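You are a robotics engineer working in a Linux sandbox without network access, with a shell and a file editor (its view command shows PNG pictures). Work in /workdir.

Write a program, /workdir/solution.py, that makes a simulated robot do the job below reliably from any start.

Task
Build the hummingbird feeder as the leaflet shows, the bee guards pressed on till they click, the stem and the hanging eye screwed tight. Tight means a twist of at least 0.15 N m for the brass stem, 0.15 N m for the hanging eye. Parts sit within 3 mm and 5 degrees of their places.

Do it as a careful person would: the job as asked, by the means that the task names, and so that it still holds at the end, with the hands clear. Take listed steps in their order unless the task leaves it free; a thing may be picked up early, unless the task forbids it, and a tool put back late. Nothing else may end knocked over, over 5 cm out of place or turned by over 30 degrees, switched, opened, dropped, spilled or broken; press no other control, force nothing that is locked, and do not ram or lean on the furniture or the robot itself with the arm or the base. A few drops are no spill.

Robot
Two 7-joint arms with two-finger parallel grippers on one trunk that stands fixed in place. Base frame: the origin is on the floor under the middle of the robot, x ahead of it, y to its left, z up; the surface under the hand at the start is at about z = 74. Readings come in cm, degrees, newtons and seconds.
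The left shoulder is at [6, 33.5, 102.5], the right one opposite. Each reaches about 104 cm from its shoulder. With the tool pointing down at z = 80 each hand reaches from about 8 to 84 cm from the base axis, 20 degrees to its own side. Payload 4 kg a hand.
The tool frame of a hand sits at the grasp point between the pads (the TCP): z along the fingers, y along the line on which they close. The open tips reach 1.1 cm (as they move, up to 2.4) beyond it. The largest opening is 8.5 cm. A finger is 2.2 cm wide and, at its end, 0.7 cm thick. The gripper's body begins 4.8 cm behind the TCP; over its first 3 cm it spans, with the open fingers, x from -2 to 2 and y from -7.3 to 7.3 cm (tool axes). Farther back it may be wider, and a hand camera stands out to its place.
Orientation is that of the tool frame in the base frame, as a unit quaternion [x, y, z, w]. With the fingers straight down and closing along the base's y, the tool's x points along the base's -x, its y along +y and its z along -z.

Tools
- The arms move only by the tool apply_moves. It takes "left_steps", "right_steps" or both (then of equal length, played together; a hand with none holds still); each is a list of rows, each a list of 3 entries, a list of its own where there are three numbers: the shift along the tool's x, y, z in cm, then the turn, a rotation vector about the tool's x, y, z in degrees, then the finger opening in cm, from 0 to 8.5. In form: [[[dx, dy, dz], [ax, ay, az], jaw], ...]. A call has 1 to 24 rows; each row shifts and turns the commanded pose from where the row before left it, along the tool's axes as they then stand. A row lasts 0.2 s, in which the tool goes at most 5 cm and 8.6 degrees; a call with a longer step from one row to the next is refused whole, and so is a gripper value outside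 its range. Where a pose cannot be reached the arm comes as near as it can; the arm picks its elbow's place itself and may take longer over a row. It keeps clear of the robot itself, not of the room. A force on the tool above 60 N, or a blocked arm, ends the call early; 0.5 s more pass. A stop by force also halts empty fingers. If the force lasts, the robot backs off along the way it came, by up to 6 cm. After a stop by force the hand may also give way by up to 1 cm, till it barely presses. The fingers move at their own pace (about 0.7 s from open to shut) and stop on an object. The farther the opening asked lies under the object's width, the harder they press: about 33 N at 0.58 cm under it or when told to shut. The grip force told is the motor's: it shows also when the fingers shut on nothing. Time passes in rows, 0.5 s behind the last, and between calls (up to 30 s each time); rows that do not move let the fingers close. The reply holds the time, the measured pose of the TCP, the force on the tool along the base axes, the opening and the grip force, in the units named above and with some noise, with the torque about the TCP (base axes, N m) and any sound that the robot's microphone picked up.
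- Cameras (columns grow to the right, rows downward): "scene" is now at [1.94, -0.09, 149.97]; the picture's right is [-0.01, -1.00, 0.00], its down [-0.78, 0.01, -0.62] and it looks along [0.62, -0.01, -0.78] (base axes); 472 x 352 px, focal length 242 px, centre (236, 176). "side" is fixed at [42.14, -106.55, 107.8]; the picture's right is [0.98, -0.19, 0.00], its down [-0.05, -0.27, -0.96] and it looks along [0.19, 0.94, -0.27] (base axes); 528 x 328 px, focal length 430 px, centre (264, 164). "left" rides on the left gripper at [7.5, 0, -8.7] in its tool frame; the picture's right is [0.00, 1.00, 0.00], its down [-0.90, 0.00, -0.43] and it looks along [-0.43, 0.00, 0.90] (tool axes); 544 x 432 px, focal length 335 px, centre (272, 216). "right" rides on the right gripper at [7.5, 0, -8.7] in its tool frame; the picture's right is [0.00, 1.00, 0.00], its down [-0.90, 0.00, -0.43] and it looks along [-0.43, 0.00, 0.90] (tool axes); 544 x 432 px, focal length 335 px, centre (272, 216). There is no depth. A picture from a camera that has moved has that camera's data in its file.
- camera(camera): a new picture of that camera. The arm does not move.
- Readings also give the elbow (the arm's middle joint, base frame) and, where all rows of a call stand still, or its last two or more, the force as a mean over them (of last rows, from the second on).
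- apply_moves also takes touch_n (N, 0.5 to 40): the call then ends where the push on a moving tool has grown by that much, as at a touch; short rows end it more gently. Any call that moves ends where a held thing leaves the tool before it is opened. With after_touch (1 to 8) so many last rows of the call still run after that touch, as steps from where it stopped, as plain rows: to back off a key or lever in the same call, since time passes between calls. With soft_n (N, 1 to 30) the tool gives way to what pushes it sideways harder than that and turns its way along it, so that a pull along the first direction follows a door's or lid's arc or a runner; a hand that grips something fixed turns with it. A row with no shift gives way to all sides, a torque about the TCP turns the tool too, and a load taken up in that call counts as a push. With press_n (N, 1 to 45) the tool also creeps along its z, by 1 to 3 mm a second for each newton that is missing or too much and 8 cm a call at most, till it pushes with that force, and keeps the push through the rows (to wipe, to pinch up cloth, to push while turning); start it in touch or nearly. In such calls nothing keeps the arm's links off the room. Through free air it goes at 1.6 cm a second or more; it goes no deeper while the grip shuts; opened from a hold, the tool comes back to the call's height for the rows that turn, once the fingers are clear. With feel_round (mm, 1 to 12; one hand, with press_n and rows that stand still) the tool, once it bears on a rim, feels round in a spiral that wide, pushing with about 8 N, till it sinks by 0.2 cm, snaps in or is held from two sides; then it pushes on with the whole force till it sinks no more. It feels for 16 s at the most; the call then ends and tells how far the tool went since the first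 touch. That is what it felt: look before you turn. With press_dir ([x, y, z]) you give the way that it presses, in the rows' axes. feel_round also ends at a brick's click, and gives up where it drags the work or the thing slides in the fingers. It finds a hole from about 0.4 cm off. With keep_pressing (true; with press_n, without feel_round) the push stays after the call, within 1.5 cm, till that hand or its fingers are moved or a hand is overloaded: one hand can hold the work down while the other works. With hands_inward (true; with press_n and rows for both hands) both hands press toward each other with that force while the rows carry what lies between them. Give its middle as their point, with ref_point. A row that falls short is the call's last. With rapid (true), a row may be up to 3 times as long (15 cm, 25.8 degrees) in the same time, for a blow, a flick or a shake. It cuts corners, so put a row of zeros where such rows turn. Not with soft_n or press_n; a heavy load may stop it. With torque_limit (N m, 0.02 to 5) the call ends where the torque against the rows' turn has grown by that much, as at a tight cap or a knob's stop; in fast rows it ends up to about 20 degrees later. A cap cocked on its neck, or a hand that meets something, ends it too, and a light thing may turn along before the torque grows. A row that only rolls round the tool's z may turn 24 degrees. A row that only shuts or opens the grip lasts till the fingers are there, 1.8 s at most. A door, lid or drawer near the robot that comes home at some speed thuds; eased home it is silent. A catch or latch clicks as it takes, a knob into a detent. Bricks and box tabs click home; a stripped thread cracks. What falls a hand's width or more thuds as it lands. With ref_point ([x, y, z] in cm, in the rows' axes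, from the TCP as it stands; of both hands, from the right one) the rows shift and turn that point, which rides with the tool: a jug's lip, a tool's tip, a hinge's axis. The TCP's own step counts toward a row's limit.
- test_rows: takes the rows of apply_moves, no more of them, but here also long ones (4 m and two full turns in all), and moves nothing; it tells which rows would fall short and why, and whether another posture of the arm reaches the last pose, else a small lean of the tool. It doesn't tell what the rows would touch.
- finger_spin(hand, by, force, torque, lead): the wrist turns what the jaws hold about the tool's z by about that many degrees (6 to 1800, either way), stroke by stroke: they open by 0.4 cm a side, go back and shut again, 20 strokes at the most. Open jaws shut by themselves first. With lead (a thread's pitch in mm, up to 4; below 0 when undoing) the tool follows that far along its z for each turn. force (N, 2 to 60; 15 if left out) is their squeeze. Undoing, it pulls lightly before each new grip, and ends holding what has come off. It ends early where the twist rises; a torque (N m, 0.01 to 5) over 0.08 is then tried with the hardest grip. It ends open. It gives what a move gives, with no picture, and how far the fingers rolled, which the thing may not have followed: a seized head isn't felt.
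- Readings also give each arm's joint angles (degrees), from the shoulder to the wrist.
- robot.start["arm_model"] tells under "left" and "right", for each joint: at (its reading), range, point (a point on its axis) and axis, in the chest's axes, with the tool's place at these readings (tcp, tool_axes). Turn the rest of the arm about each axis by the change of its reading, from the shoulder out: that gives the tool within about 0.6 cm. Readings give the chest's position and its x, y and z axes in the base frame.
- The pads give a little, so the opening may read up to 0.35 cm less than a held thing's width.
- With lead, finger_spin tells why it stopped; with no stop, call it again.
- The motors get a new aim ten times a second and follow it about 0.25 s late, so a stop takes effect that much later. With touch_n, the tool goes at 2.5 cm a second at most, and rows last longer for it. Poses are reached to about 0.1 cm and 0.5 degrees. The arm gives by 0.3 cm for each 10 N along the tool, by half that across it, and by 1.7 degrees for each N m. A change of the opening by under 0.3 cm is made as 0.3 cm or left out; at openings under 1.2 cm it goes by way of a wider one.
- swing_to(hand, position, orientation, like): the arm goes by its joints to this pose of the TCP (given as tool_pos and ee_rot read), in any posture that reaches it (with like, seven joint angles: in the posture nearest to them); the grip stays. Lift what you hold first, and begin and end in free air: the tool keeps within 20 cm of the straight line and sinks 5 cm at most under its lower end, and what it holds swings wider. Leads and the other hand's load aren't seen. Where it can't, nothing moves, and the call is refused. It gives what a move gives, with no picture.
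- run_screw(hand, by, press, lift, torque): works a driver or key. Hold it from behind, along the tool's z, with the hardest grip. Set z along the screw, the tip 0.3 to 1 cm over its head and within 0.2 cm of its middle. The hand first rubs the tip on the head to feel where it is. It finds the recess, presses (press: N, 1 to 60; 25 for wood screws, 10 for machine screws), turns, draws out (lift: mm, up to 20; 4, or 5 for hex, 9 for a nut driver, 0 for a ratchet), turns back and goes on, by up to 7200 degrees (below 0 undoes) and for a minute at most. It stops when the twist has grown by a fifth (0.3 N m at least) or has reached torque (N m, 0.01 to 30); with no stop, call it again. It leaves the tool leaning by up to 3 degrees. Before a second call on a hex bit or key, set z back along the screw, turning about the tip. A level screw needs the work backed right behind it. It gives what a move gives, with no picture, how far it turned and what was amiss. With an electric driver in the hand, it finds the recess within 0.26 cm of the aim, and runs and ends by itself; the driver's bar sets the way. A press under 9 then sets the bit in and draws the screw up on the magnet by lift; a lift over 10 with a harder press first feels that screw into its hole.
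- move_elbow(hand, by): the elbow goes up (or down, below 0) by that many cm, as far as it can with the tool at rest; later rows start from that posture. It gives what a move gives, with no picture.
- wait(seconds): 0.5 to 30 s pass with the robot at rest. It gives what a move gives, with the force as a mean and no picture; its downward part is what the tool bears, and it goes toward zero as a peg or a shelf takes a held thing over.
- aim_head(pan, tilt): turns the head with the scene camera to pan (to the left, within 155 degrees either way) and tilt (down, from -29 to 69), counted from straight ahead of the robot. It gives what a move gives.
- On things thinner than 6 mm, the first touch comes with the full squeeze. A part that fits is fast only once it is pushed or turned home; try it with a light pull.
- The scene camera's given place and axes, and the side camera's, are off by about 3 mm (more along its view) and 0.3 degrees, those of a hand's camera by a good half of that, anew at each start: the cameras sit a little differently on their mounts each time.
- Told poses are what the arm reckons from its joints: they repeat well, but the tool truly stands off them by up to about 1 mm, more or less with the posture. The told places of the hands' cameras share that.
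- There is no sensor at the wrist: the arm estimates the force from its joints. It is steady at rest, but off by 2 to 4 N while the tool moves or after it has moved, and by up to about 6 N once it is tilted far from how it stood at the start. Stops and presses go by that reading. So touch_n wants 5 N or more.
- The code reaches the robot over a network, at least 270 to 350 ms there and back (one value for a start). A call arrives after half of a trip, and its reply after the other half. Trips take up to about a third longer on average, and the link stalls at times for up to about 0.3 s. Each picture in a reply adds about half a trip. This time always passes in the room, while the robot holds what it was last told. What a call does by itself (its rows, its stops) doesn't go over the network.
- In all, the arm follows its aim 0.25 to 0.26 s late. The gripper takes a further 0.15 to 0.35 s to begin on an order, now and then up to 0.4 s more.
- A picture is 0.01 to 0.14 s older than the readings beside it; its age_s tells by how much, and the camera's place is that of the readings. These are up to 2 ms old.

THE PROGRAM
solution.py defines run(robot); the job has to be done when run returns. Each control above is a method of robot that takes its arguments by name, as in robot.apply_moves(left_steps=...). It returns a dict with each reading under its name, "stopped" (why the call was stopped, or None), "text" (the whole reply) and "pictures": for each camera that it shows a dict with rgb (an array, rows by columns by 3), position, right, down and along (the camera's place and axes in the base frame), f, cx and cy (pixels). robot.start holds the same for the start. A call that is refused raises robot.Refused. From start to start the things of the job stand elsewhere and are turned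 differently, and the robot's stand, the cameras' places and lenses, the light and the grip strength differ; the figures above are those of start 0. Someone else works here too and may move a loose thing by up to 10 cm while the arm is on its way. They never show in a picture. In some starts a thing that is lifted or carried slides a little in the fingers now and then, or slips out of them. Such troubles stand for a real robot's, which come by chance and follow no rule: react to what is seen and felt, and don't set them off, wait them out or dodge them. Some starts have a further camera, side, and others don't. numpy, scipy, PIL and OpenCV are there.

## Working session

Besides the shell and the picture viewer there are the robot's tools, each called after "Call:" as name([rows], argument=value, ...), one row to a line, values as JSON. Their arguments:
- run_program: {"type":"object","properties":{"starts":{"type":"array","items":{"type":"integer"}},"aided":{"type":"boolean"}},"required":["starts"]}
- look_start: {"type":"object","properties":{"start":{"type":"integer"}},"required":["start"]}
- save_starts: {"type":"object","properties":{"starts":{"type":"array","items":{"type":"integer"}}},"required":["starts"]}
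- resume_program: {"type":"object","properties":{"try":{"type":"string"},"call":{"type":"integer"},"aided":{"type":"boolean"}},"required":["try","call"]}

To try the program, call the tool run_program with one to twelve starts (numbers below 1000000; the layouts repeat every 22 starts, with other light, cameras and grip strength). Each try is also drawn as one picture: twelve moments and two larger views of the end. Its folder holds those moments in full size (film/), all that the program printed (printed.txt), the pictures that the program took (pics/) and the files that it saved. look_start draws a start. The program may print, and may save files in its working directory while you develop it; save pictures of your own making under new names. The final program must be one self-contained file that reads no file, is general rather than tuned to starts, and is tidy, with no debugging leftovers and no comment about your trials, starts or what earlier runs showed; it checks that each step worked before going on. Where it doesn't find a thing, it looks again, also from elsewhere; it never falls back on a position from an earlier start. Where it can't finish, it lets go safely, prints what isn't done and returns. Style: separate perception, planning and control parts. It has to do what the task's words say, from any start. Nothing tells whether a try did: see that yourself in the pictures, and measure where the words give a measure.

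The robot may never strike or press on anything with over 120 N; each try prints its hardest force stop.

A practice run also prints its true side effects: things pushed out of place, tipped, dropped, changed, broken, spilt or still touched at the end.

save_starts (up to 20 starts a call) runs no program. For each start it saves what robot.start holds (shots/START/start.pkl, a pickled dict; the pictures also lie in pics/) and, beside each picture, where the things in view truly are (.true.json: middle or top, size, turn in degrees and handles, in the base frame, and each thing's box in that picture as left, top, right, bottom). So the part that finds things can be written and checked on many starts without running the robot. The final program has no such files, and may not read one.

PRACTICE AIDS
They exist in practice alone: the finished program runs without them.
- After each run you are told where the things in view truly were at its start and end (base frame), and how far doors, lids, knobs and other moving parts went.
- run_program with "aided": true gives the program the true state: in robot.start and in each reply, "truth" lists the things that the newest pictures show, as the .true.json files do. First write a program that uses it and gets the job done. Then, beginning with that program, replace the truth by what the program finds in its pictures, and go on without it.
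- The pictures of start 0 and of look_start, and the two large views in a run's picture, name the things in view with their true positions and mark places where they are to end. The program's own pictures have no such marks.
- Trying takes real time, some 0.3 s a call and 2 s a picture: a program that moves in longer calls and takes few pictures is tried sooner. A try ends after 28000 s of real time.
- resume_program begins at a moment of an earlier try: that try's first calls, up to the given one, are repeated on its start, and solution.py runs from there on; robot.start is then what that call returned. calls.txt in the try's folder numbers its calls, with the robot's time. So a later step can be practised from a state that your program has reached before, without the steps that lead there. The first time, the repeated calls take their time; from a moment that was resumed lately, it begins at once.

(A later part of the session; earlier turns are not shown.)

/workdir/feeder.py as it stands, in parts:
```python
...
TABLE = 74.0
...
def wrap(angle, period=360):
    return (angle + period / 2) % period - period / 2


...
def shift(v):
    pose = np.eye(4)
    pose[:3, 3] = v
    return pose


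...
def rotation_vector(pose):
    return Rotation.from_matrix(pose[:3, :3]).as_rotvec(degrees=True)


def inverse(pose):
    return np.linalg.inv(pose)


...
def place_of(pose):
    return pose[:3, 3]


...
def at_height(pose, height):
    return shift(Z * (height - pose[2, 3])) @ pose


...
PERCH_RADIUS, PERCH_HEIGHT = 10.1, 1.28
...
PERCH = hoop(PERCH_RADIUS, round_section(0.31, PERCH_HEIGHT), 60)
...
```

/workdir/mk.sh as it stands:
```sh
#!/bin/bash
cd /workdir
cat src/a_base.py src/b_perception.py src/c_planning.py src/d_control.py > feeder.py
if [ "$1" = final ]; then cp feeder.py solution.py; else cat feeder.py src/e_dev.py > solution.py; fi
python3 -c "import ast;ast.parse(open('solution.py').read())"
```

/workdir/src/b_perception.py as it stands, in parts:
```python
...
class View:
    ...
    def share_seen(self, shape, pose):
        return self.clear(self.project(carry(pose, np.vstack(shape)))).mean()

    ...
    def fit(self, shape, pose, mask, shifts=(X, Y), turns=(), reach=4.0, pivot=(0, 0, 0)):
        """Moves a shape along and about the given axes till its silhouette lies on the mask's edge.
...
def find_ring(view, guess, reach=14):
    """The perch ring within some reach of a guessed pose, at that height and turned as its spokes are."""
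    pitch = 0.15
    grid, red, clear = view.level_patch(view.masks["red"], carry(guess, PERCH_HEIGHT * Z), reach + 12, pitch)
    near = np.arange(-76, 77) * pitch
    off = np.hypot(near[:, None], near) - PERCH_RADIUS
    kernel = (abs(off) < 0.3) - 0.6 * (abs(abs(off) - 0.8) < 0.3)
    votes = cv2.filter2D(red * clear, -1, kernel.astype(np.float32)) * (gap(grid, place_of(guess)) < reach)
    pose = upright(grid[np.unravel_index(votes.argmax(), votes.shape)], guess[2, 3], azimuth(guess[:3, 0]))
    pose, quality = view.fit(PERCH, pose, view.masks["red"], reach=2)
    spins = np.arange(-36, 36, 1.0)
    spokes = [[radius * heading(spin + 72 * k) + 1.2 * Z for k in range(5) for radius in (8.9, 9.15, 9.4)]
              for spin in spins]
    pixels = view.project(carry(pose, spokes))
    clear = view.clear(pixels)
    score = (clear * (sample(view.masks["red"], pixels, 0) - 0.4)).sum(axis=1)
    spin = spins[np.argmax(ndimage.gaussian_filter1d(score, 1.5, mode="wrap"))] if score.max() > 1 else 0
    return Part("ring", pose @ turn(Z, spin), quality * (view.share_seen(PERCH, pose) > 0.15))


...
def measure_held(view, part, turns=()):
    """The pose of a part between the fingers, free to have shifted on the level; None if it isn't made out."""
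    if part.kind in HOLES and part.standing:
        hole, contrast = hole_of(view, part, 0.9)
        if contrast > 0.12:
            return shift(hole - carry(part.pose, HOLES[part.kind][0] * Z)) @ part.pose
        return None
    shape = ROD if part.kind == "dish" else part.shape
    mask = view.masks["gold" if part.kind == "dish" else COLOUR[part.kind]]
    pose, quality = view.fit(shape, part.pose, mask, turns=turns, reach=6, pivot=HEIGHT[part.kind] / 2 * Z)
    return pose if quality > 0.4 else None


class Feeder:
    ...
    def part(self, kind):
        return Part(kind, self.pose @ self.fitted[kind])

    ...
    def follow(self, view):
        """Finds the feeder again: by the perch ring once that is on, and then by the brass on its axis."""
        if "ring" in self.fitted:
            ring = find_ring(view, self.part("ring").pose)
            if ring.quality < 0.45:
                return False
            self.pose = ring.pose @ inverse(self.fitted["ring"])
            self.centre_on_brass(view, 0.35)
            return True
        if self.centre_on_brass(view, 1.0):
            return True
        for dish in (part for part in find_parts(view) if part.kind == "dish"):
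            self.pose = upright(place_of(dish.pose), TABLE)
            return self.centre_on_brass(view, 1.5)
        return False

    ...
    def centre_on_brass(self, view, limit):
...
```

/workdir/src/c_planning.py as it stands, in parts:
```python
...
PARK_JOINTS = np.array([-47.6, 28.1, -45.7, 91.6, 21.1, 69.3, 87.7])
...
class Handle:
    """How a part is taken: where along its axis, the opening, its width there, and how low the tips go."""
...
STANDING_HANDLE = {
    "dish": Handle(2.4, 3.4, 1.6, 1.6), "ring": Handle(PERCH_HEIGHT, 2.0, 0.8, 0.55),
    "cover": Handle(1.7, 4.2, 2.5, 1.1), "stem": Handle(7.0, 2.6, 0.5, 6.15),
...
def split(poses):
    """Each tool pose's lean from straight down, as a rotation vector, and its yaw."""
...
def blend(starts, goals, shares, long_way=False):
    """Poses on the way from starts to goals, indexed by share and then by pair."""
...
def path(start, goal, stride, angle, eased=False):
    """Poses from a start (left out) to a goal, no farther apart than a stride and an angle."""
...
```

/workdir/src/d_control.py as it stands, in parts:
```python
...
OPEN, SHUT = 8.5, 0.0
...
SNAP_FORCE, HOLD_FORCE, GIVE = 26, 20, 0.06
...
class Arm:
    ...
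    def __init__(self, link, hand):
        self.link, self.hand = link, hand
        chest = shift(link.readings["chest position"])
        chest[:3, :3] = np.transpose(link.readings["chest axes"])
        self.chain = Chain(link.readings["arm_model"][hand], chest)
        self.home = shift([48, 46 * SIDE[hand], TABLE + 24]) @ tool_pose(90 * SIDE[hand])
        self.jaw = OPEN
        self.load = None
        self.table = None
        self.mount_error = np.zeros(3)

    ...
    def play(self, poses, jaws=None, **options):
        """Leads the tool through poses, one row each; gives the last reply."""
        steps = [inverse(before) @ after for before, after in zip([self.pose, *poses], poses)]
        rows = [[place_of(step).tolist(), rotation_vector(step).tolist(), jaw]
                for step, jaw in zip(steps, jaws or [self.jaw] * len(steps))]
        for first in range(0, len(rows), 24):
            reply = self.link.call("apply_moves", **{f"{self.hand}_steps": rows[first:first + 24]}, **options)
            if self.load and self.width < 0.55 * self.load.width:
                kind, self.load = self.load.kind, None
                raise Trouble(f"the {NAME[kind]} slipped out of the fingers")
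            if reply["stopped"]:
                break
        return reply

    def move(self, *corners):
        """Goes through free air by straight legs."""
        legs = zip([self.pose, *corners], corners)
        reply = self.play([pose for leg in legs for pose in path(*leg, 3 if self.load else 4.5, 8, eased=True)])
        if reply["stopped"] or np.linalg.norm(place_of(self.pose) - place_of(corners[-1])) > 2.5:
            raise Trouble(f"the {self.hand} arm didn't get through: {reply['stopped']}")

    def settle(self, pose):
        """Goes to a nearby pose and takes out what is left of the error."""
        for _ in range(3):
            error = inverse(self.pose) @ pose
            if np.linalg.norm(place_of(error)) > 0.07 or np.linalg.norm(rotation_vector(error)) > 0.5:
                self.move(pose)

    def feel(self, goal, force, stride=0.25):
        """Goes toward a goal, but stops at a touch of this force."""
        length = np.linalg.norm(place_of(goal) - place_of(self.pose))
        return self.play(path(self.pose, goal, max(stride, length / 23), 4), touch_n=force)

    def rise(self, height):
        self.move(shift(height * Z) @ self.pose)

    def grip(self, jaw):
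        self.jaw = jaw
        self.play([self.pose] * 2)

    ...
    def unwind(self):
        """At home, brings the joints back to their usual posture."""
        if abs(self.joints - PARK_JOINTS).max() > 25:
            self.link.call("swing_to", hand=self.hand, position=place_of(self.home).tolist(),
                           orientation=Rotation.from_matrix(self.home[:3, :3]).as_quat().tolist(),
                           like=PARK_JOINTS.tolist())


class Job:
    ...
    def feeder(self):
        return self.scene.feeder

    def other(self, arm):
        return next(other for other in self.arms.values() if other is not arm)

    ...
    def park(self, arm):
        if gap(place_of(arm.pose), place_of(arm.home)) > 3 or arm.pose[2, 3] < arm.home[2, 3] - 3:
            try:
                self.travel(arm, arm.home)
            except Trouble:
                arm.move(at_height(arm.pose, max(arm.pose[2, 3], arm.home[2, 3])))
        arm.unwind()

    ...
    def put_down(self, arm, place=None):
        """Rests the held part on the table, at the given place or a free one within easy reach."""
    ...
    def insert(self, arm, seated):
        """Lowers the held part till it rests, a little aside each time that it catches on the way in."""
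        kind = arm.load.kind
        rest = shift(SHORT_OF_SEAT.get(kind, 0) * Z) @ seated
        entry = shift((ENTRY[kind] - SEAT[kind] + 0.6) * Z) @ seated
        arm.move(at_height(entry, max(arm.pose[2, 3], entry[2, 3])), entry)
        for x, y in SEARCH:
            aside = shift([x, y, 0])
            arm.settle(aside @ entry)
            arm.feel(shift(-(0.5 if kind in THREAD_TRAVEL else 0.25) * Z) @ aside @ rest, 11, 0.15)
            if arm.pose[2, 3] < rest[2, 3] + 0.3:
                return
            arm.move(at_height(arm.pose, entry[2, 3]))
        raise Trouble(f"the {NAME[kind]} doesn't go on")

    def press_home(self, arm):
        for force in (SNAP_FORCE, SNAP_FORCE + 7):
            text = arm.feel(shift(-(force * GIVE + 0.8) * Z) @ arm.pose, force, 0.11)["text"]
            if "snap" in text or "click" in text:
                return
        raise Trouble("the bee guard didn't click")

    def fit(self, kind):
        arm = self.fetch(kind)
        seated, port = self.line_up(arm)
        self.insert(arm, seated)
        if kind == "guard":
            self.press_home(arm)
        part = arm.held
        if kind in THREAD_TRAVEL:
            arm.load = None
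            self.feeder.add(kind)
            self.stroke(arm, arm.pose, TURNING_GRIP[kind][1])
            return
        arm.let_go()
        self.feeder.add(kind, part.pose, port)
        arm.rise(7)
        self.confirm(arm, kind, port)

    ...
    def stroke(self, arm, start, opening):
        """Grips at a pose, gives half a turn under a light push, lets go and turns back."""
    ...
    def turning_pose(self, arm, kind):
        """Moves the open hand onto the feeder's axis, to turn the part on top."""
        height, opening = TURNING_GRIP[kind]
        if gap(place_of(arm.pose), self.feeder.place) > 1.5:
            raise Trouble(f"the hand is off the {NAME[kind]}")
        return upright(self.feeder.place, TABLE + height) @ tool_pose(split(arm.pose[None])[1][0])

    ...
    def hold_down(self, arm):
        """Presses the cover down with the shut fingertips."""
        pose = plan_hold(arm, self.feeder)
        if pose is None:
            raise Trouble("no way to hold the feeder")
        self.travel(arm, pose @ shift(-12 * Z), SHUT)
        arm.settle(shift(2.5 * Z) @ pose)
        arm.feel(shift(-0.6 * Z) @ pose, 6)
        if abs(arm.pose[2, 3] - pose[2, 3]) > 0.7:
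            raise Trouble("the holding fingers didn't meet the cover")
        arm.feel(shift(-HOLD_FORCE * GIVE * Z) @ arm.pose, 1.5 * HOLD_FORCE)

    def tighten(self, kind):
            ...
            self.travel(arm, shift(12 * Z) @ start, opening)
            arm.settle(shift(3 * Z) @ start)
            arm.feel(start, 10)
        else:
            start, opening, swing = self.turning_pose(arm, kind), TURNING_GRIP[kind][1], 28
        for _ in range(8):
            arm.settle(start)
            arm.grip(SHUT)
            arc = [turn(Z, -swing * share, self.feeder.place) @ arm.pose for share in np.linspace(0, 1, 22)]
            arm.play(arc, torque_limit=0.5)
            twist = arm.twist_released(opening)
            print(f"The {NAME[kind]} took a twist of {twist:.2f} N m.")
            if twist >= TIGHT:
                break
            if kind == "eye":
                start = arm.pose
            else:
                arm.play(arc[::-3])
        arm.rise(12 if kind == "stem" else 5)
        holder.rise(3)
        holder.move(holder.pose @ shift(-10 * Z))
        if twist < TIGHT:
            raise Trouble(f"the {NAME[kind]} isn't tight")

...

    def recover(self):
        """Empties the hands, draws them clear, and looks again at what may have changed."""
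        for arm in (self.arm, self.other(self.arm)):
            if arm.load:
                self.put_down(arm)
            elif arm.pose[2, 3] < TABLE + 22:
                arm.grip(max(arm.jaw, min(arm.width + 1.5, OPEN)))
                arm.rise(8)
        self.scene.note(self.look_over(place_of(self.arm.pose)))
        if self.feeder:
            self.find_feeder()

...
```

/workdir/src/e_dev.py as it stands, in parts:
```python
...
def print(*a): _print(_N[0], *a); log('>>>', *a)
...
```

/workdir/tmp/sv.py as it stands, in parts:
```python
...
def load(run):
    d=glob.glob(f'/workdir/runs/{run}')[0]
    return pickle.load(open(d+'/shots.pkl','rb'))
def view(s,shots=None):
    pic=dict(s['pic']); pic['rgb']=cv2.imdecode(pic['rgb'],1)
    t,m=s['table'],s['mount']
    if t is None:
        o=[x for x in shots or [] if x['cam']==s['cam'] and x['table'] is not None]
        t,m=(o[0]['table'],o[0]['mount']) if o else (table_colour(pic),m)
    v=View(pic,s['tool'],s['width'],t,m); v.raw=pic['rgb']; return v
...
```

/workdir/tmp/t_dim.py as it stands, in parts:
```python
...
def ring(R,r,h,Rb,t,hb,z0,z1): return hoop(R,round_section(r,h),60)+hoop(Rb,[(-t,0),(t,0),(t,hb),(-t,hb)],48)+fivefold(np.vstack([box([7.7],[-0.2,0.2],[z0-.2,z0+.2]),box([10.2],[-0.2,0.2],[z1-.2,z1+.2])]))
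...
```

View /workdir/tmp/m.png

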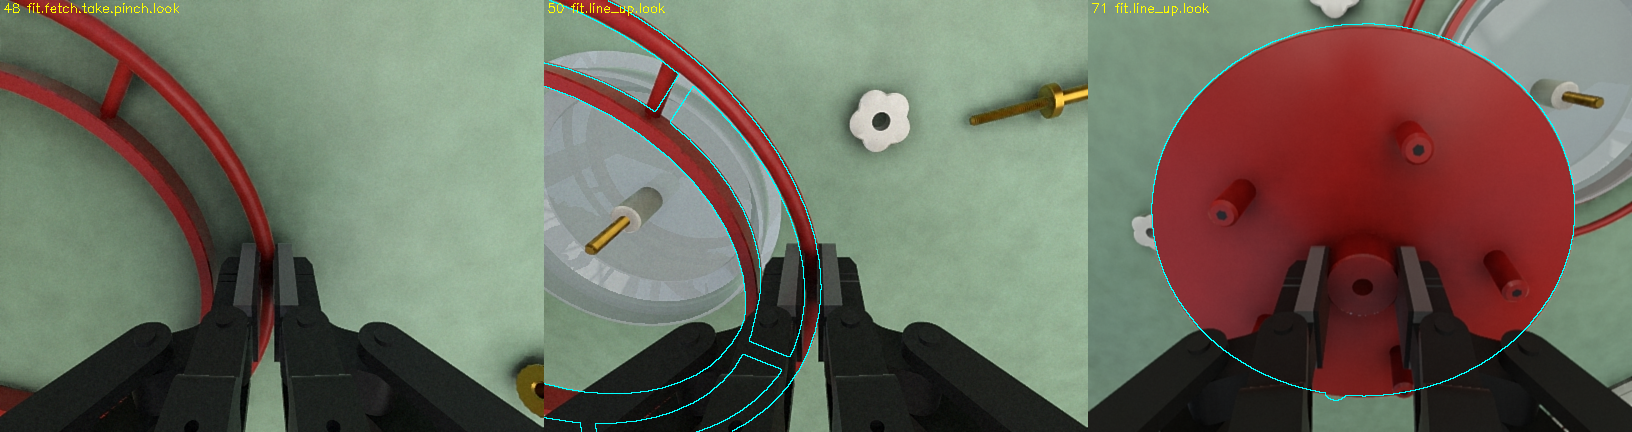

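```bash
cd /workdir; python3 - <<'EOF'
p='/workdir/src/b_perception.py'; s=open(p).read()
s=s.replace('''            ring = find_ring(view, self.part("ring").pose)
            if ring.quality < 0.45:
                return False
            self.pose = ring.pose @ inverse(self.fitted["ring"])
            self.centre_on_brass(view, 0.35)
            return True
''','''            ring = find_ring(view, self.part("ring").pose)
            if ring.quality < 0.45:
                return self.centre_on_brass(view, 1.0)
            self.pose = ring.pose @ inverse(self.fitted["ring"])
            self.centre_on_brass(view, 0.35)
            return True
''')
s=s.replace("(view.share_seen(PERCH, pose) > 0.15)","(view.share_seen(PERCH, pose) > 0.2)")
s=s.replace('''    pose, quality = view.fit(shape, part.pose, mask, turns=turns, reach=6,''','''    guess = find_ring(view, part.pose, 2).pose if part.kind == "ring" else part.pose
    pose, quality = view.fit(shape, guess, mask, turns=turns, reach=6,''')
open(p,'w').write(s)
p='/workdir/src/c_planning.py'; s=open(p).read()
s=s.replace("Handle(PERCH_HEIGHT, 2.0, 0.8, 0.55)","Handle(PERCH_HEIGHT, 2.0, 0.72, 0.55)")
open(p,'w').write(s)
p='/workdir/src/d_control.py'; s=open(p).read()
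s=s.replace('''        self.jaw = OPEN
        self.load = None''','''        self.aim, self.jaw = self.pose, OPEN
        self.load = None''')
s=s.replace('''zip([self.pose, *poses], poses)]''','''zip([self.aim, *poses], poses)]''')
s=s.replace('''            if self.load and self.width < 0.55''','''            self.aim = self.pose if reply["stopped"] else poses[min(first + 24, len(rows)) - 1]
            if self.load and self.width < 0.55''')
s=s.replace('''        """Goes through free air by straight legs."""
        legs = zip([self.pose, *corners], corners)''','''        """Goes through free air by straight legs, making up for half of the error that the arm stood at."""
        self.aim = blend(self.aim[None], self.pose[None], [0.5])[0, 0]
        legs = zip([self.aim, *corners], corners)''')
s=s.replace('''        for _ in range(3):
            error = inverse(self.pose) @ pose
            if np.linalg.norm(place_of(error)) > 0.07 or np.linalg.norm(rotation_vector(error)) > 0.5:''','''        for _ in range(3):
            error = inverse(self.pose) @ pose
            if np.linalg.norm(place_of(error)) > 0.13 or np.linalg.norm(rotation_vector(error)) > 0.7:''')
s=s.replace('''place_of(goal) - place_of(self.pose))
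        return self.play(path(self.pose, goal,''','''place_of(goal) - place_of(self.aim))
        return self.play(path(self.aim, goal,''')
s=s.replace("self.move(shift(height * Z) @ self.pose)","self.move(shift(height * Z) @ self.aim)")
s=s.replace("self.play([self.pose] * 2)","self.play([self.aim] * 2)")
s=s.replace('''                           like=PARK_JOINTS.tolist())
''','''                           like=PARK_JOINTS.tolist())
            self.aim = self.home
''')
s=s.replace("arm.move(at_height(arm.pose, entry[2, 3]))","arm.move(at_height(arm.aim, entry[2, 3]))")
s=s.replace("* Z) @ arm.pose, force, 0.11)","* Z) @ arm.aim, force, 0.11)")
s=s.replace("self.stroke(arm, arm.pose, TURNING","self.stroke(arm, arm.aim, TURNING")
s=s.replace("* Z) @ arm.pose, 1.5 * HOLD_FORCE)","* Z) @ arm.aim, 1.5 * HOLD_FORCE)")
s=s.replace("self.feeder.place) @ arm.pose for share","self.feeder.place) @ arm.aim for share")
s=s.replace("split(arm.pose[None])[1][0])","split(arm.aim[None])[1][0])")
s=s.replace("holder.move(holder.pose @","holder.move(holder.aim @")
s=s.replace('''    def recover(self):
        """Empties the hands, draws them clear, and looks again at what may have changed."""
        for arm in (self.arm, self.other(self.arm)):
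            if arm.load:
                self.put_down(arm)
            elif arm.pose[2, 3] < TABLE + 22:
                arm.grip(max(arm.jaw, min(arm.width + 1.5, OPEN)))
                arm.rise(8)
''','''    def free_hands(self):
        for arm in (self.arm, self.other(self.arm)):
            if arm.load:
                self.put_down(arm)
            elif arm.pose[2, 3] < TABLE + 22:
                arm.grip(max(arm.jaw, min(arm.width + 1.5, OPEN)))
                arm.rise(8)

    def recover(self):
        """Empties the hands, draws them clear, and looks again at what may have changed."""
        self.free_hands()
''')
s=s.replace('''        for arm in (self.arm, self.other(self.arm)):
            self.park(arm)


def run''','''            self.free_hands()
        for arm in (self.arm, self.other(self.arm)):
            self.park(arm)


def run''')
open(p,'w').write(s)
EOF
./mk.sh
```

```text
(no output)
```

Call:
run_program(starts=[0], aided=true)

```text
start 0: the program ran to its end; ended at 384 s after 153 calls; force stops 0; side effects: none; picture: runs/021_start0/film.png
truly, at the start (base frame, cm): nectar dish middle [68.1, -3.5, 77.2], turned 57.0 degrees; perch ring middle [65.4, 23.5, 74.8], turned -76.0 degrees; feeder cover middle [63.2, -29.7, 75.4], turned -166.0 degrees; flower middle [47.5, 9.9, 74.6], turned 104.0 degrees; flower middle [86.9, -34.9, 74.6], turned 130.0 degrees; flower middle [63.2, -57.0, 74.6], turned 154.0 degrees; flower middle [44.2, -8.5, 74.6], turned 125.0 degrees; flower middle [48.7, -30.1, 74.6], turned -152.0 degrees; ant moat middle [34.6, 16.3, 75.4], turned 140.0 degrees; bee guard middle [73.7, -46.7, 74.8], turned 88.0 degrees; bee guard middle [46.8, -52.6, 74.8], turned 72.0 degrees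; bee guard middle [68.8, -46.7, 74.8], turned 77.0 degrees; bee guard middle [65.1, -42.8, 74.8], turned -21.0 degrees; bee guard middle [46.0, -42.7, 74.8], turned 141.0 degrees; brass stem middle [42.9, 18.3, 75.0], turned -52.0 degrees; hanging eye middle [43.8, 37.4, 74.8], turned -132.0 degrees
truly, at the end (base frame, cm): nectar dish middle [58.0, -1.3, 77.2], turned 85.0 degrees; perch ring middle [58.0, -1.3, 76.3], turned -113.0 degrees; feeder cover middle [58.1, -1.2, 78.3], turned -135.0 degrees; flower middle [47.5, 9.9, 74.6], turned 104.0 degrees; flower middle [86.9, -34.9, 74.6], turned 130.0 degrees; flower middle [63.2, -57.0, 74.6], turned 154.0 degrees; flower middle [44.2, -8.5, 74.6], turned 125.0 degrees; flower middle [48.7, -30.1, 74.6], turned -152.0 degrees; ant moat middle [34.6, 16.3, 75.4], turned 140.0 degrees; bee guard middle [73.7, -46.7, 74.8], turned 88.0 degrees; bee guard middle [46.8, -52.6, 74.8], turned 72.0 degrees; bee guard middle [68.8, -46.7, 74.8], turned 77.0 degrees; bee guard middle [65.1, -42.8, 74.8], turned -21.0 degrees; bee guard middle [46.0, -42.7, 74.8], turned 141.0 degrees; brass stem middle [58.0, -1.3, 84.1], turned -120.0 degrees; hanging eye middle [43.8, 37.4, 74.8], turned -132.0 degrees
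128 The brass stem took a twist of 0.06 N m.
128 Trouble: the robot refused: row 2 steps farther than a row can; nothing moved.
146 Trouble: no free way for the left arm.
150 Trouble: no free way for the left arm.
150 Trouble: no free way for the left arm.
150 Trouble: no free way for the left arm.
150 Not done: brass stem tightened, flower put on, flower put on, flower put on, flower put on, flower put on, bee guard put on, bee guard put on, bee guard put on, bee guard put on, bee guard put on, ant moat put on, hanging eye put on, hanging eye screwed down, hanging eye tightened.
152 calls, 384 s robot, 343 s real
```

```bash
cd /workdir; cut -c1-200 runs/021_start0/log.txt | sed -n '/^6[5-9] /,$p' | sed 's/fit.fetch.//' | head -150
```

```text
65 fit.insert.move 138s r 13 [57.08 -1.01 84.46] y-36 l0.2 w 2.48 F [-1  0  0] M -0.03 q [ 13  58 -45  65  39  71  89] 
66 fit.insert.feel 144s r 23 [57.11 -0.95 80.37] y-36 l0.1 w 2.48 F [-1 -3  3] M 0.12 q [ 13  61 -45  67  42  67  87] 
67 fit.let_go.grip 146s r 2 [57.11 -0.96 80.37] y-36 l0.1 w 4.19 F [ 0 -2 -1] M 0.12 q [ 13  61 -45  67  42  67  87] 
68 fit.rise.move 148s r 5 [57.06 -1.   87.02] y-35 l0.1 w 4.19 F [-1  0  0] M -0.04 q [ 12  56 -46  64  39  74  90] 
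69 fit.confirm.look_over.travel.move 150s r 7 [57.08 -1.04 93.93] y-30 l0.2 w 8.51 F [-2 -1  0] M -0.13 q [ 13  53 -48  57  37  83  97] 
70 fit.confirm.look_over.look shot 22
      follow (0.1) True [57.1 -1. ] spin -1.0 true [57.0, -1.0, 77.2] yaw 76.0 tilt 0 err [0.1 0. ]
      find_ports (0.1) True spin 54.5 true [57.1, -1.0, 78.3] yaw -143.0 tilt 0 err [0. 0.]
      shows (0.2) cover True true [57.1, -1.0, 78.3] yaw -143.0 tilt 0 err [0. 0.]
      plan_grasp (0.1) stem left raise 4.3 [42.76 18.53 76.78] y128 l40
71 take.use.park.travel.move 155s r 16 [ 47.92 -45.97  97.94] y-90 l0.3 w 8.51 F [-1  0 -1] M -0.04 q [-46  27 -44  92  20  68  89] 
72 take.travel.move 158s l 13 [45.19 15.46 82.85] y128 l39.9 w 2.81 F [-1  2  0] M 0.04 q [ 22  61 -25  67  28  97   3] 
73 take.sight.look shot 23
      sight (0.1) stem [42.78 18.42 75.  ] t95 q0.80 true [42.9, 18.3, 75.0] yaw -52.0 tilt 95 err [-0.12  0.12]
      plan_grasp (0.1) stem left raise 1.4 [42.64 18.6  76.78] y128 l40
74 take.pinch.travel.move 161s l 7 [42.58 18.65 80.32] y128 l39.9 w 2.81 F [1 0 0] M 0.11 q [ 19  59 -24  78  29  89   1] 
75 take.pinch.feel 164s l 8 [42.67 18.68 76.78] y128 l40.1 w 2.81 F [-1  0  2] M 0.1 q [ 19  62 -24  78  30  86   0] 
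76 take.pinch.grip 165s l 2 [42.68 18.67 76.8 ] y128 l39.9 w 0.79 F [-1  0  2] M 0.11 q [ 19  62 -24  78  30  86   0] 
77 take.pinch.look shot 24
      measure_held (0.0) shift [-0.04 -0.04  0.  ] stem [42.8  18.43 75.  ] t95 q1.00 true [42.9, 18.4, 75.0] yaw -17.0 tilt 95 err [-0.1   0.03]
      plan_put_down (0.1) [49.25 21.25 78.27] y-80 l55
78 put_down.travel.move 172s l 24 [47.68 20.69 81.26] y-114 l51.3 w 0.79 F [-1  0 -1] M 0.08 q [  44   62   14   73   20   87 -107] 
79 put_down.travel.move 174s l 7 [49.17 21.31 79.77] y-80 l55.8 w 0.79 F [-1  1  1] M 0.07 q [  50   68   26   71   15   85 -138] 
80 put_down.feel 177s l 12 [49.18 21.27 78.16] y-80 l55.7 w 0.79 F [-1  0  5] M 0.04 q [  50   69   25   70   15   84 -138] 
81 put_down.let_go.grip 178s l 2 [49.2  21.26 78.02] y-80 l55.7 w 2.77 F [-1  0  3] M -0.01 q [  50   70   25   70   15   84 -139] 
82 put_down.rise.move 181s l 6 [49.15 21.24 87.15] y-80 l55.5 w 2.77 F [-1  0  0] M -0.2 q [  51   60   28   71   17   90 -134] 
      plan_grasp (0.2) stem left fit 1.9 [48.93 23.01 82.59] y-45 l0
83 take.travel.move 184s l 14 [48.91 23.07 90.1 ] y-45 l0.1 w 2.77 F [0 0 0] M -0.16 q [  29   28   23  101  -13   54 -136] 
84 take.sight.look shot 25
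      sight (0.2) stem [48.85 23.   78.7 ] t0 q0.86 true [48.9, 23.0, 78.7] yaw -84.0 tilt 0 err [-0.05  0.  ]
      plan_grasp (0.1) stem left fit 0.4 [48.85 23.   82.59] y-45 l0
85 take.pinch.travel.move 187s l 3 [48.82 23.01 86.79] y-45 l0.3 w 2.77 F [0 0 1] M 0.03 q [  28   31   22  103  -15   49 -134] 
86 take.pinch.feel 189s l 9 [48.85 22.98 82.58] y-45 l0.3 w 2.77 F [0 0 2] M 0.06 q [  27   35   20  106  -17   43 -132] 
87 take.pinch.grip 191s l 2 [48.83 22.99 82.56] y-45 l0.3 w 0.56 F [0 0 1] M 0.06 q [  27   35   20  106  -17   42 -132] 
88 take.pinch.look shot 26
      measure_held (0.0) shift [-0.04 -0.01  0.  ] stem [48.8  22.97 78.7 ] t0 q1.00 true [48.8, 23.0, 78.7] yaw -84.0 tilt 0 err [-0.   -0.03]
      plan_seating (0.0) [57.14 -1.   87.93] y-71 l0 port None
      plan_seating (0.0) [57.14 -1.   87.93] y-71 l0 port None
89 fit.line_up.travel.move 196s l 15 [57.71 -2.33 91.54] y-71 l0.1 w 0.56 F [ 0  1 -2] M 0.03 q [  41   50   16   54  -13   78 -137] 
90 fit.line_up.look shot 27
      measure_held (0.0) shift [0.01 0.11 0.  ] stem [57.68 -2.23 87.68] t0 q1.00 true [57.7, -2.3, 87.7] yaw -110.0 tilt 0 err [-0.02  0.07]
      follow (0.0) True [56.94 -0.91] spin 55.5 true [57.0, -1.0, 77.2] yaw 76.0 tilt 0 err [-0.06  0.09]
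91 fit.insert.move 198s l 2 [57.01 -0.9  89.64] y-71 l0.1 w 0.56 F [ 0 -1  0] M -0.03 q [  40   49   15   60  -12   72 -136] 
92 fit.insert.feel 201s l 11 [57.02 -0.93 88.33] y-71 l0.2 w 0.56 F [-2  2  8] M 0.15 q [  40   49   15   61  -12   71 -136] 
93 fit.stroke 208s l 19 [57.05 -0.92 87.93] y-70 l0.3 w 3.2 F [-1  0  1] M 0.07 q [  60   64   72   63  -58   88 -112] 
94 screw_down.look shot 28
      follow (0.0) True [57.14 -1.09] spin 54.5 true [57.1, -0.9, 77.2] yaw 76.0 tilt 0 err [ 0.04 -0.19]
95 screw_down.stroke 216s l 21 [57.2  -1.13 86.79] y-70 l0.2 w 3.23 F [0 1 0] M 0.04 q [  61   65   73   63  -60   87 -112] 
96 screw_down.look shot 29
      follow (0.1) True [57.33 -1.37] spin 51.5 true [57.3, -1.2, 77.2] yaw 72.0 tilt 0 err [ 0.03 -0.17]
97 screw_down.stroke 224s l 21 [57.36 -1.48 86.82] y-70 l0.2 w 3.23 F [-1 -1  0] M 0.0 q [  60   65   73   62  -60   88 -112] 
98 screw_down.look shot 30
      follow (0.0) True [57.51 -1.58] spin 49.5 true [57.5, -1.5, 77.2] yaw 70.0 tilt 0 err [ 0.01 -0.08]
99 screw_down.stroke 232s l 21 [57.5  -1.6  86.82] y-70 l0.1 w 3.23 F [0 0 1] M 0.02 q [  59   64   69   62  -57   86 -114] 
100 screw_down.look shot 31
      follow (0.1) True [57.66 -1.75] spin 46.5 true [57.6, -1.7, 77.2] yaw 68.0 tilt 0 err [ 0.06 -0.05]
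101 screw_down.stroke 239s l 21 [57.69 -1.74 86.75] y-71 l0.2 w 3.23 F [0 1 0] M -0.05 q [  59   65   71   61  -59   87 -113] 
102 screw_down.look shot 32
      follow (0.0) True [57.77 -1.73] spin 44.5 true [57.8, -1.7, 77.2] yaw 65.0 tilt 0 err [-0.03 -0.03]
103 screw_down.stroke 247s l 21 [57.84 -1.72 86.78] y-70 l0.2 w 3.23 F [0 0 0] M -0.14 q [  59   65   72   60  -60   88 -113] 
104 screw_down.look shot 33
      follow (0.1) True [57.86 -1.76] spin 41.5 true [57.9, -1.8, 77.2] yaw 63.0 tilt 0 err [-0.04  0.04]
105 screw_down.stroke 255s l 21 [57.96 -1.77 86.84] y-70 l0.2 w 3.23 F [-1  0 -1] M 0.07 q [  59   64   68   60  -57   86 -114] 
106 screw_down.look shot 34
      follow (0.1) True [57.98 -1.79] spin 40.5 true [58.0, -1.8, 77.2] yaw 62.0 tilt 0 err [-0.02  0.01]
107 screw_down.stroke 263s l 21 [58.01 -1.83 86.85] y-70 l0.1 w 3.23 F [ 1  1 -1] M -0.08 q [  58   65   70   60  -58   87 -114] 
108 screw_down.look shot 35
      follow (0.0) True [58.03 -1.76] spin 39.5 true [58.1, -1.8, 77.2] yaw 60.0 tilt 0 err [-0.07  0.04]
109 screw_down.stroke 271s l 21 [58.11 -1.76 86.81] y-70 l0.2 w 3.17 F [-1  0  0] M -0.1 q [  59   66   72   60  -60   88 -113] 
110 screw_down.look shot 36
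      follow (0.1) True [58.15 -1.65] spin 31.5 true [58.2, -1.7, 77.2] yaw -94.0 tilt 0 err [-0.05  0.05]
111 screw_down.stroke 279s l 21 [58.21 -1.67 86.82] y-70 l0.2 w 3.17 F [1 1 0] M 0.0 q [  58   64   68   60  -56   86 -114] 
112 screw_down.look shot 37
      follow (0.0) True [58.25 -1.58] spin 0.5 true [58.2, -1.6, 77.2] yaw 88.0 tilt 0 err [0.05 0.02]
113 tighten.rise.move 282s l 5 [58.22 -1.61 95.8 ] y-71 l0.1 w 3.17 F [ 0 -1 -1] M -0.07 q [  55   59   70   50  -54   96 -119] 
114 tighten.look shot 38
      follow (0.1) True [58.22 -1.53] spin 0.5 true [58.2, -1.6, 77.2] yaw 88.0 tilt 0 err [0.02 0.07]
      find_ports (0.1) True spin 66.0 true [58.3, -1.5, 78.3] yaw -132.0 tilt 0 err [-0.08 -0.03]
      plan_hold (0.0) [55.7  -7.18 80.37] y66 l35
115 tighten.hold_down.travel.move 288s r 24 [ 51.55 -22.78  92.41] y124 l25.0 w 0.0 F [ 0 -2  0] M -0.02 q [-17  25 -19 107 -23  41 -39] 
116 tighten.hold_down.travel.move 291s r 10 [ 52.94 -13.46  90.27] y66 l35.0 w 0.0 F [-2 -1 -2] M -0.13 q [ -8  29 -17 112 -47  30 -80] 
117 tighten.hold_down.settle.move 293s r 6 [55.69 -7.16 82.88] y66 l34.9 w 0.0 F [-1  0  1] M -0.38 q [ -2  42 -21 108 -53  17 -77] 
118 tighten.hold_down.feel 297s r 13 [55.7  -7.19 80.39] y66 l34.9 w 0.0 F [-1 -1  2] M 0.08 q [ -4  46 -25 108 -55  13 -72] stopped in row 13 (right hand): the force on the tool changed by as mu
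119 tighten.hold_down.feel 298s r 5 [55.87 -7.12 80.39] y66 l35.5 w 0.0 F [-4 -3 22] M 0.07 q [ -4  46 -26 108 -55  13 -72] 
      plan_nut_grip (0.1) [57.86 -0.91 81.98] y-60 l25
120 tighten.travel.move 301s l 9 [57.86 -0.9  93.99] y-60 l25.0 w 3.83 F [-1  0  0] M 0.02 q [  63   48   68   88  -71   69 -102] 
121 tighten.settle.move 303s l 6 [57.86 -0.91 84.92] y-60 l24.9 w 3.83 F [0 1 0] M -0.17 q [ 61  55  62  93 -80  62 -92] 
122 tighten.feel 306s l 12 [57.82 -0.83 81.89] y-60 l24.9 w 3.83 F [0 1 1] M -0.05 q [ 60  57  60  95 -83  60 -89] 
123 tighten.settle.move 307s l 1 [57.87 -0.95 81.92] y-60 l24.9 w 3.83 F [-1  1  0] M -0.05 q [ 60  57  60  94 -83  60 -89] 
124 tighten.grip 309s l 2 [58.05 -0.67 82.01] y-60 l25.2 w 2.57 F [ 2  1 -1] M 0.03 q [ 59  57  60  94 -83  60 -89] 
125 tighten 316s l 22 [58.76 -1.   82.02] y-130 l25.1 w 2.51 F [3 0 0] M -0.15 q [ 39  67  50  54 -65  92 -48] 
126 tighten.twist_released 317s l 0 [58.68 -0.95 81.99] y-130 l25.0 w 2.51 F [2 0 1] M -0.04 q [ 39  67  50  54 -65  92 -47] 
127 tighten.twist_released.grip 319s l 2 [58.62 -0.98 81.9 ] y-130 l25.2 w 3.83 F [ 1  0 -2] M -0.13 q [ 39  67  49  54 -65  92 -47] 
128 tighten.twist_released 320s l 0 [58.62 -0.97 81.91] y-130 l25.2 w 3.83 F [ 0  0 -1] M -0.1 q [ 39  67  49  54 -65  92 -47] 
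>>> The brass stem took a twist of 0.06 N m.
129 tighten apply_moves REFUSED the robot refused: row 2 steps farther than a row can; nothing moved
>>> Trouble: the robot refused: row 2 steps farther than a row can; nothing moved.
129 recover.free_hands.grip 322s l 2 [58.6  -0.97 81.94] y-130 l25.1 w 5.35 F [ 0  0 -1] M -0.12 q [ 39  67  49  54 -65  92 -47] 
130 recover.free_hands.rise.move 324s l 5 [58.68 -0.94 90.01] y-130 l25.1 w 5.35 F [ 0  1 -2] M -0.24 q [ 38  62  51  49 -63  99 -52] 
131 recover.free_hands.grip 326s r 2 [56.   -6.98 80.45] y66 l35.6 w 1.49 F [ 0 -1  1] M -0.01 q [ -5  47 -26 108 -55  12 -71] 
132 recover.free_hands.rise.move 328s r 5 [55.59 -7.27 86.54] y65 l34.8 w 1.49 F [-1 -1  0] M -0.13 q [  2  37 -15 107 -50  24 -83] 
133 recover.look_over.use.park.travel.move 334s r 24 [ 50.2  -34.95  94.47] y-148 l10.2 w 1.49 F [ 0  0 -1] M 0.14 q [-32  26 -32  99   5  56  32] 
134 recover.look_over.use.park.travel.move 337s r 10 [ 48.03 -46.06  97.73] y-90 l0.2 w 1.49 F [ 0  0 -1] M 0.08 q [-46  27 -42  92  19  69  89] 
135 recover.look_over.travel.move 340s l 10 [59.22 -0.64 95.98] y-150 l0.2 w 8.51 F [-1  0  0] M -0.02 q [ 52  56  60  48 -46  94 -41] 
136 recover.look_over.look shot 39
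137 recover.find_feeder.look_over.travel.move 342s l 3 [ 59.65  -0.71 100.  ] y-150 l0.2 w 8.51 F [0 0 1] M -0.07 q [ 48  55  59  40 -46 100 -45] 
138 recover.find_feeder.look_over.look shot 40
      follow (0.0) True [58.17 -1.43] spin 65.0 true [58.2, -1.5, 77.2] yaw 87.0 tilt 0 err [-0.03  0.07]
139 tighten.rise.move 344s l 6 [ 59.56  -0.72 108.91] y-150 l0.2 w 8.51 F [-1  0 -1] M -0.11 q [ 35  56  44   8 -41 118 -59] 
140 tighten.look shot 41
      follow (0.0) True [58.11 -1.39] spin 65.0 true [58.2, -1.5, 77.2] yaw 87.0 tilt 0 err [-0.09  0.11]
      find_ports (0.1) True spin 65.5 true [58.3, -1.4, 78.3] yaw -132.0 tilt 0 err [-0.19  0.01]
      plan_hold (0.0) [55.55 -7.03 80.37] y65 l35
141 tighten.hold_down.travel.move 351s r 24 [ 51.23 -22.66  92.21] y124 l24.8 w 0.0 F [-2 -2  0] M -0.04 q [-16  24 -18 108 -24  40 -39] 
142 tighten.hold_down.travel.move 354s r 10 [ 52.55 -13.32  90.04] y66 l34.7 w 0.0 F [-1 -1  0] M -0.01 q [ -7  29 -16 113 -49  30 -80] 
143 tighten.hold_down.settle.move 356s r 6 [55.45 -6.94 82.78] y66 l34.8 w 0.0 F [-2  0  0] M -0.02 q [ -1  42 -21 108 -54  17 -76] 
144 tighten.hold_down.settle.move 357s r 1 [55.5  -7.06 82.85] y65 l35.2 w 0.0 F [-1  0  0] M -0.07 q [ -2  42 -21 108 -55  17 -75] 
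145 tighten.hold_down.feel 360s r 13 [55.55 -7.1  80.41] y65 l35.1 w 0.0 F [-2 -1  3] M 0.11 q [ -4  46 -25 109 -56  12 -71] stopped in row 12 (right hand): the force on the tool changed by as mu
146 tighten.hold_down.feel 362s r 5 [55.68 -6.96 80.38] y66 l35.7 w 0.0 F [-4 -3 21] M 0.1 q [ -6  47 -28 109 -57  10 -70] 
      plan_nut_grip (0.1) [57.87 -0.72 81.98] y-70 l25
>>> Trouble: no free way for the left arm.
147 recover.free_hands.grip 364s r 2 [55.86 -6.99 80.44] y66 l35.9 w 1.49 F [ 0 -1  4] M 0.01 q [ -6  47 -28 109 -57  10 -69] 
148 recover.free_hands.rise.move 366s r 5 [55.4  -7.03 86.55] y65 l35.0 w 1.49 F [-2  0  1] M -0.11 q [  3  36 -15 107 -52  24 -82] 
149 recover.look_over.use.park.travel.move 371s r 24 [ 50.13 -34.85  94.49] y-149 l9.6 w 1.49 F [-2  1 -1] M 0.04 q [-31  26 -31  99   5  56  32] 
150 recover.look_over.use.park.travel.move 374s r 10 [ 48.01 -45.97  97.82] y-90 l0.2 w 1.49 F [ 0 -1 -1] M -0.05 q [-45  27 -41  92  19  69  90] 
>>> Trouble: no free way for the left arm.
>>> Trouble: no free way for the left arm.
>>> Trouble: no free way for the left arm.
>>> Not done: brass stem tightened, flower put on, flower put on, flower put on, flower put on, flower put on, bee guard put on, bee guard put on, bee guard put on, bee guard put on, bee guard put on,
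151 park.move 376s l 1 [ 59.59  -0.71 108.7 ] y-150 l0.2 w 8.51 F [0 0 0] M 0.1 q [ 35  56  44   8 -41 117 -58] 
152 park.unwind 384s l 0 [47.99 45.99 98.05] y90 l0.1 w 8.51 F [-1  0  0] M -0.07 q [-47  28 -44  91  20  69  89] 
```

```bash
cd /workdir; cat > tmp/rel.py <<'EOF'
import sys; sys.path[:0]=['/workdir/tmp']
from sv import *
S=load(sys.argv[1])
for i,s in enumerate(S):
    if any(w in s['tag'] for w in('screw','tighten','find_feeder')) and s['truth']:
        T={t['name']:t for t in s['truth']}
        y=lambda n: T[n]['yaw'] if n in T else np.nan
        print(i,s['n'],s['tag'][:20],'dish',y('nectar dish'),'cover',y('feeder cover'),'stem-dish',wrap(y('brass stem')-y('nectar dish')),T.get('brass stem',{}).get('foot_top_z'),'eye-stem',wrap(y('hanging eye')-y('brass stem')),T.get('hanging eye',{}).get('foot_top_z'))
EOF
python3 tmp/rel.py 021_start0; tail -5 runs/021_start0/printed.txt | cut -c1-300; grep -c . runs/021_start0/calls.txt; sed -n 112,130p runs/021_start0/calls.txt | cut -c1-150
```

```text
28 94 screw_down.look dish 76.0 cover -144.0 stem-dish -6.0 [79.7, 89.1] eye-stem 158.0 [73.1, 76.5]
29 96 screw_down.look dish 72.0 cover -147.0 stem-dish 177.0 [79.7, 89.1] eye-stem -21.0 [73.1, 76.5]
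30 98 screw_down.look dish 70.0 cover -149.0 stem-dish -2.0 [79.6, 89.0] eye-stem 160.0 [73.1, 76.5]
31 100 screw_down.look dish 68.0 cover -152.0 stem-dish -180.0 [79.6, 89.0] eye-stem -20.0 [73.1, 76.5]
32 102 screw_down.look dish 65.0 cover -155.0 stem-dish 3.0 [79.5, 88.9] eye-stem 160.0 [73.1, 76.5]
33 104 screw_down.look dish 63.0 cover -156.0 stem-dish -176.0 [79.5, 88.9] eye-stem -19.0 [73.1, 76.5]
34 106 screw_down.look dish 62.0 cover -157.0 stem-dish 5.0 [79.5, 88.9] eye-stem 161.0 [73.1, 76.5]
35 108 screw_down.look dish 60.0 cover -159.0 stem-dish -173.0 [79.4, 88.8] eye-stem -19.0 [73.1, 76.5]
36 110 screw_down.look dish -94.0 cover 47.0 stem-dish 162.0 [79.4, 88.8] eye-stem 160.0 [73.1, 76.5]
37 112 screw_down.look dish 88.0 cover -132.0 stem-dish 160.0 [79.4, 88.8] eye-stem -20.0 [73.1, 76.5]
38 114 tighten.look dish 88.0 cover -132.0 stem-dish 160.0 [79.4, 88.8] eye-stem -20.0 [73.1, 76.5]
40 138 recover.find_feeder. dish 87.0 cover -132.0 stem-dish 156.0 [79.4, 88.8] eye-stem -15.0 [73.1, 76.5]
41 140 tighten.look dish 87.0 cover -132.0 stem-dish 156.0 [79.4, 88.8] eye-stem -15.0 [73.1, 76.5]
150 Trouble: no free way for the left arm.
150 Trouble: no free way for the left arm.
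150 Trouble: no free way for the left arm.
150 Not done: brass stem tightened, flower put on, flower put on, flower put on, flower put on, flower put on, bee guard put on, bee guard put on, bee guard put on, bee guard put on, bee guard put on, ant moat put on, hanging eye put on, hanging eye screwed down, hanging eye tightened.
152 calls, 384 s robot, 343 s real
152
112 279.3 s camera
113 281.5 s apply_moves
114 281.9 s camera
115 288.0 s apply_moves
116 290.9 s apply_moves
117 293.1 s apply_moves
118 296.6 s apply_moves
119 298.5 s apply_moves
120 301.2 s apply_moves
121 303.2 s apply_moves
122 306.4 s apply_moves
123 307.4 s apply_moves
124 309.2 s apply_moves
125 316.0 s apply_moves
126 317.3 s wait
127 318.9 s apply_moves
128 320.2 s wait
129 322.0 s apply_moves
130 324.0 s apply_moves
```

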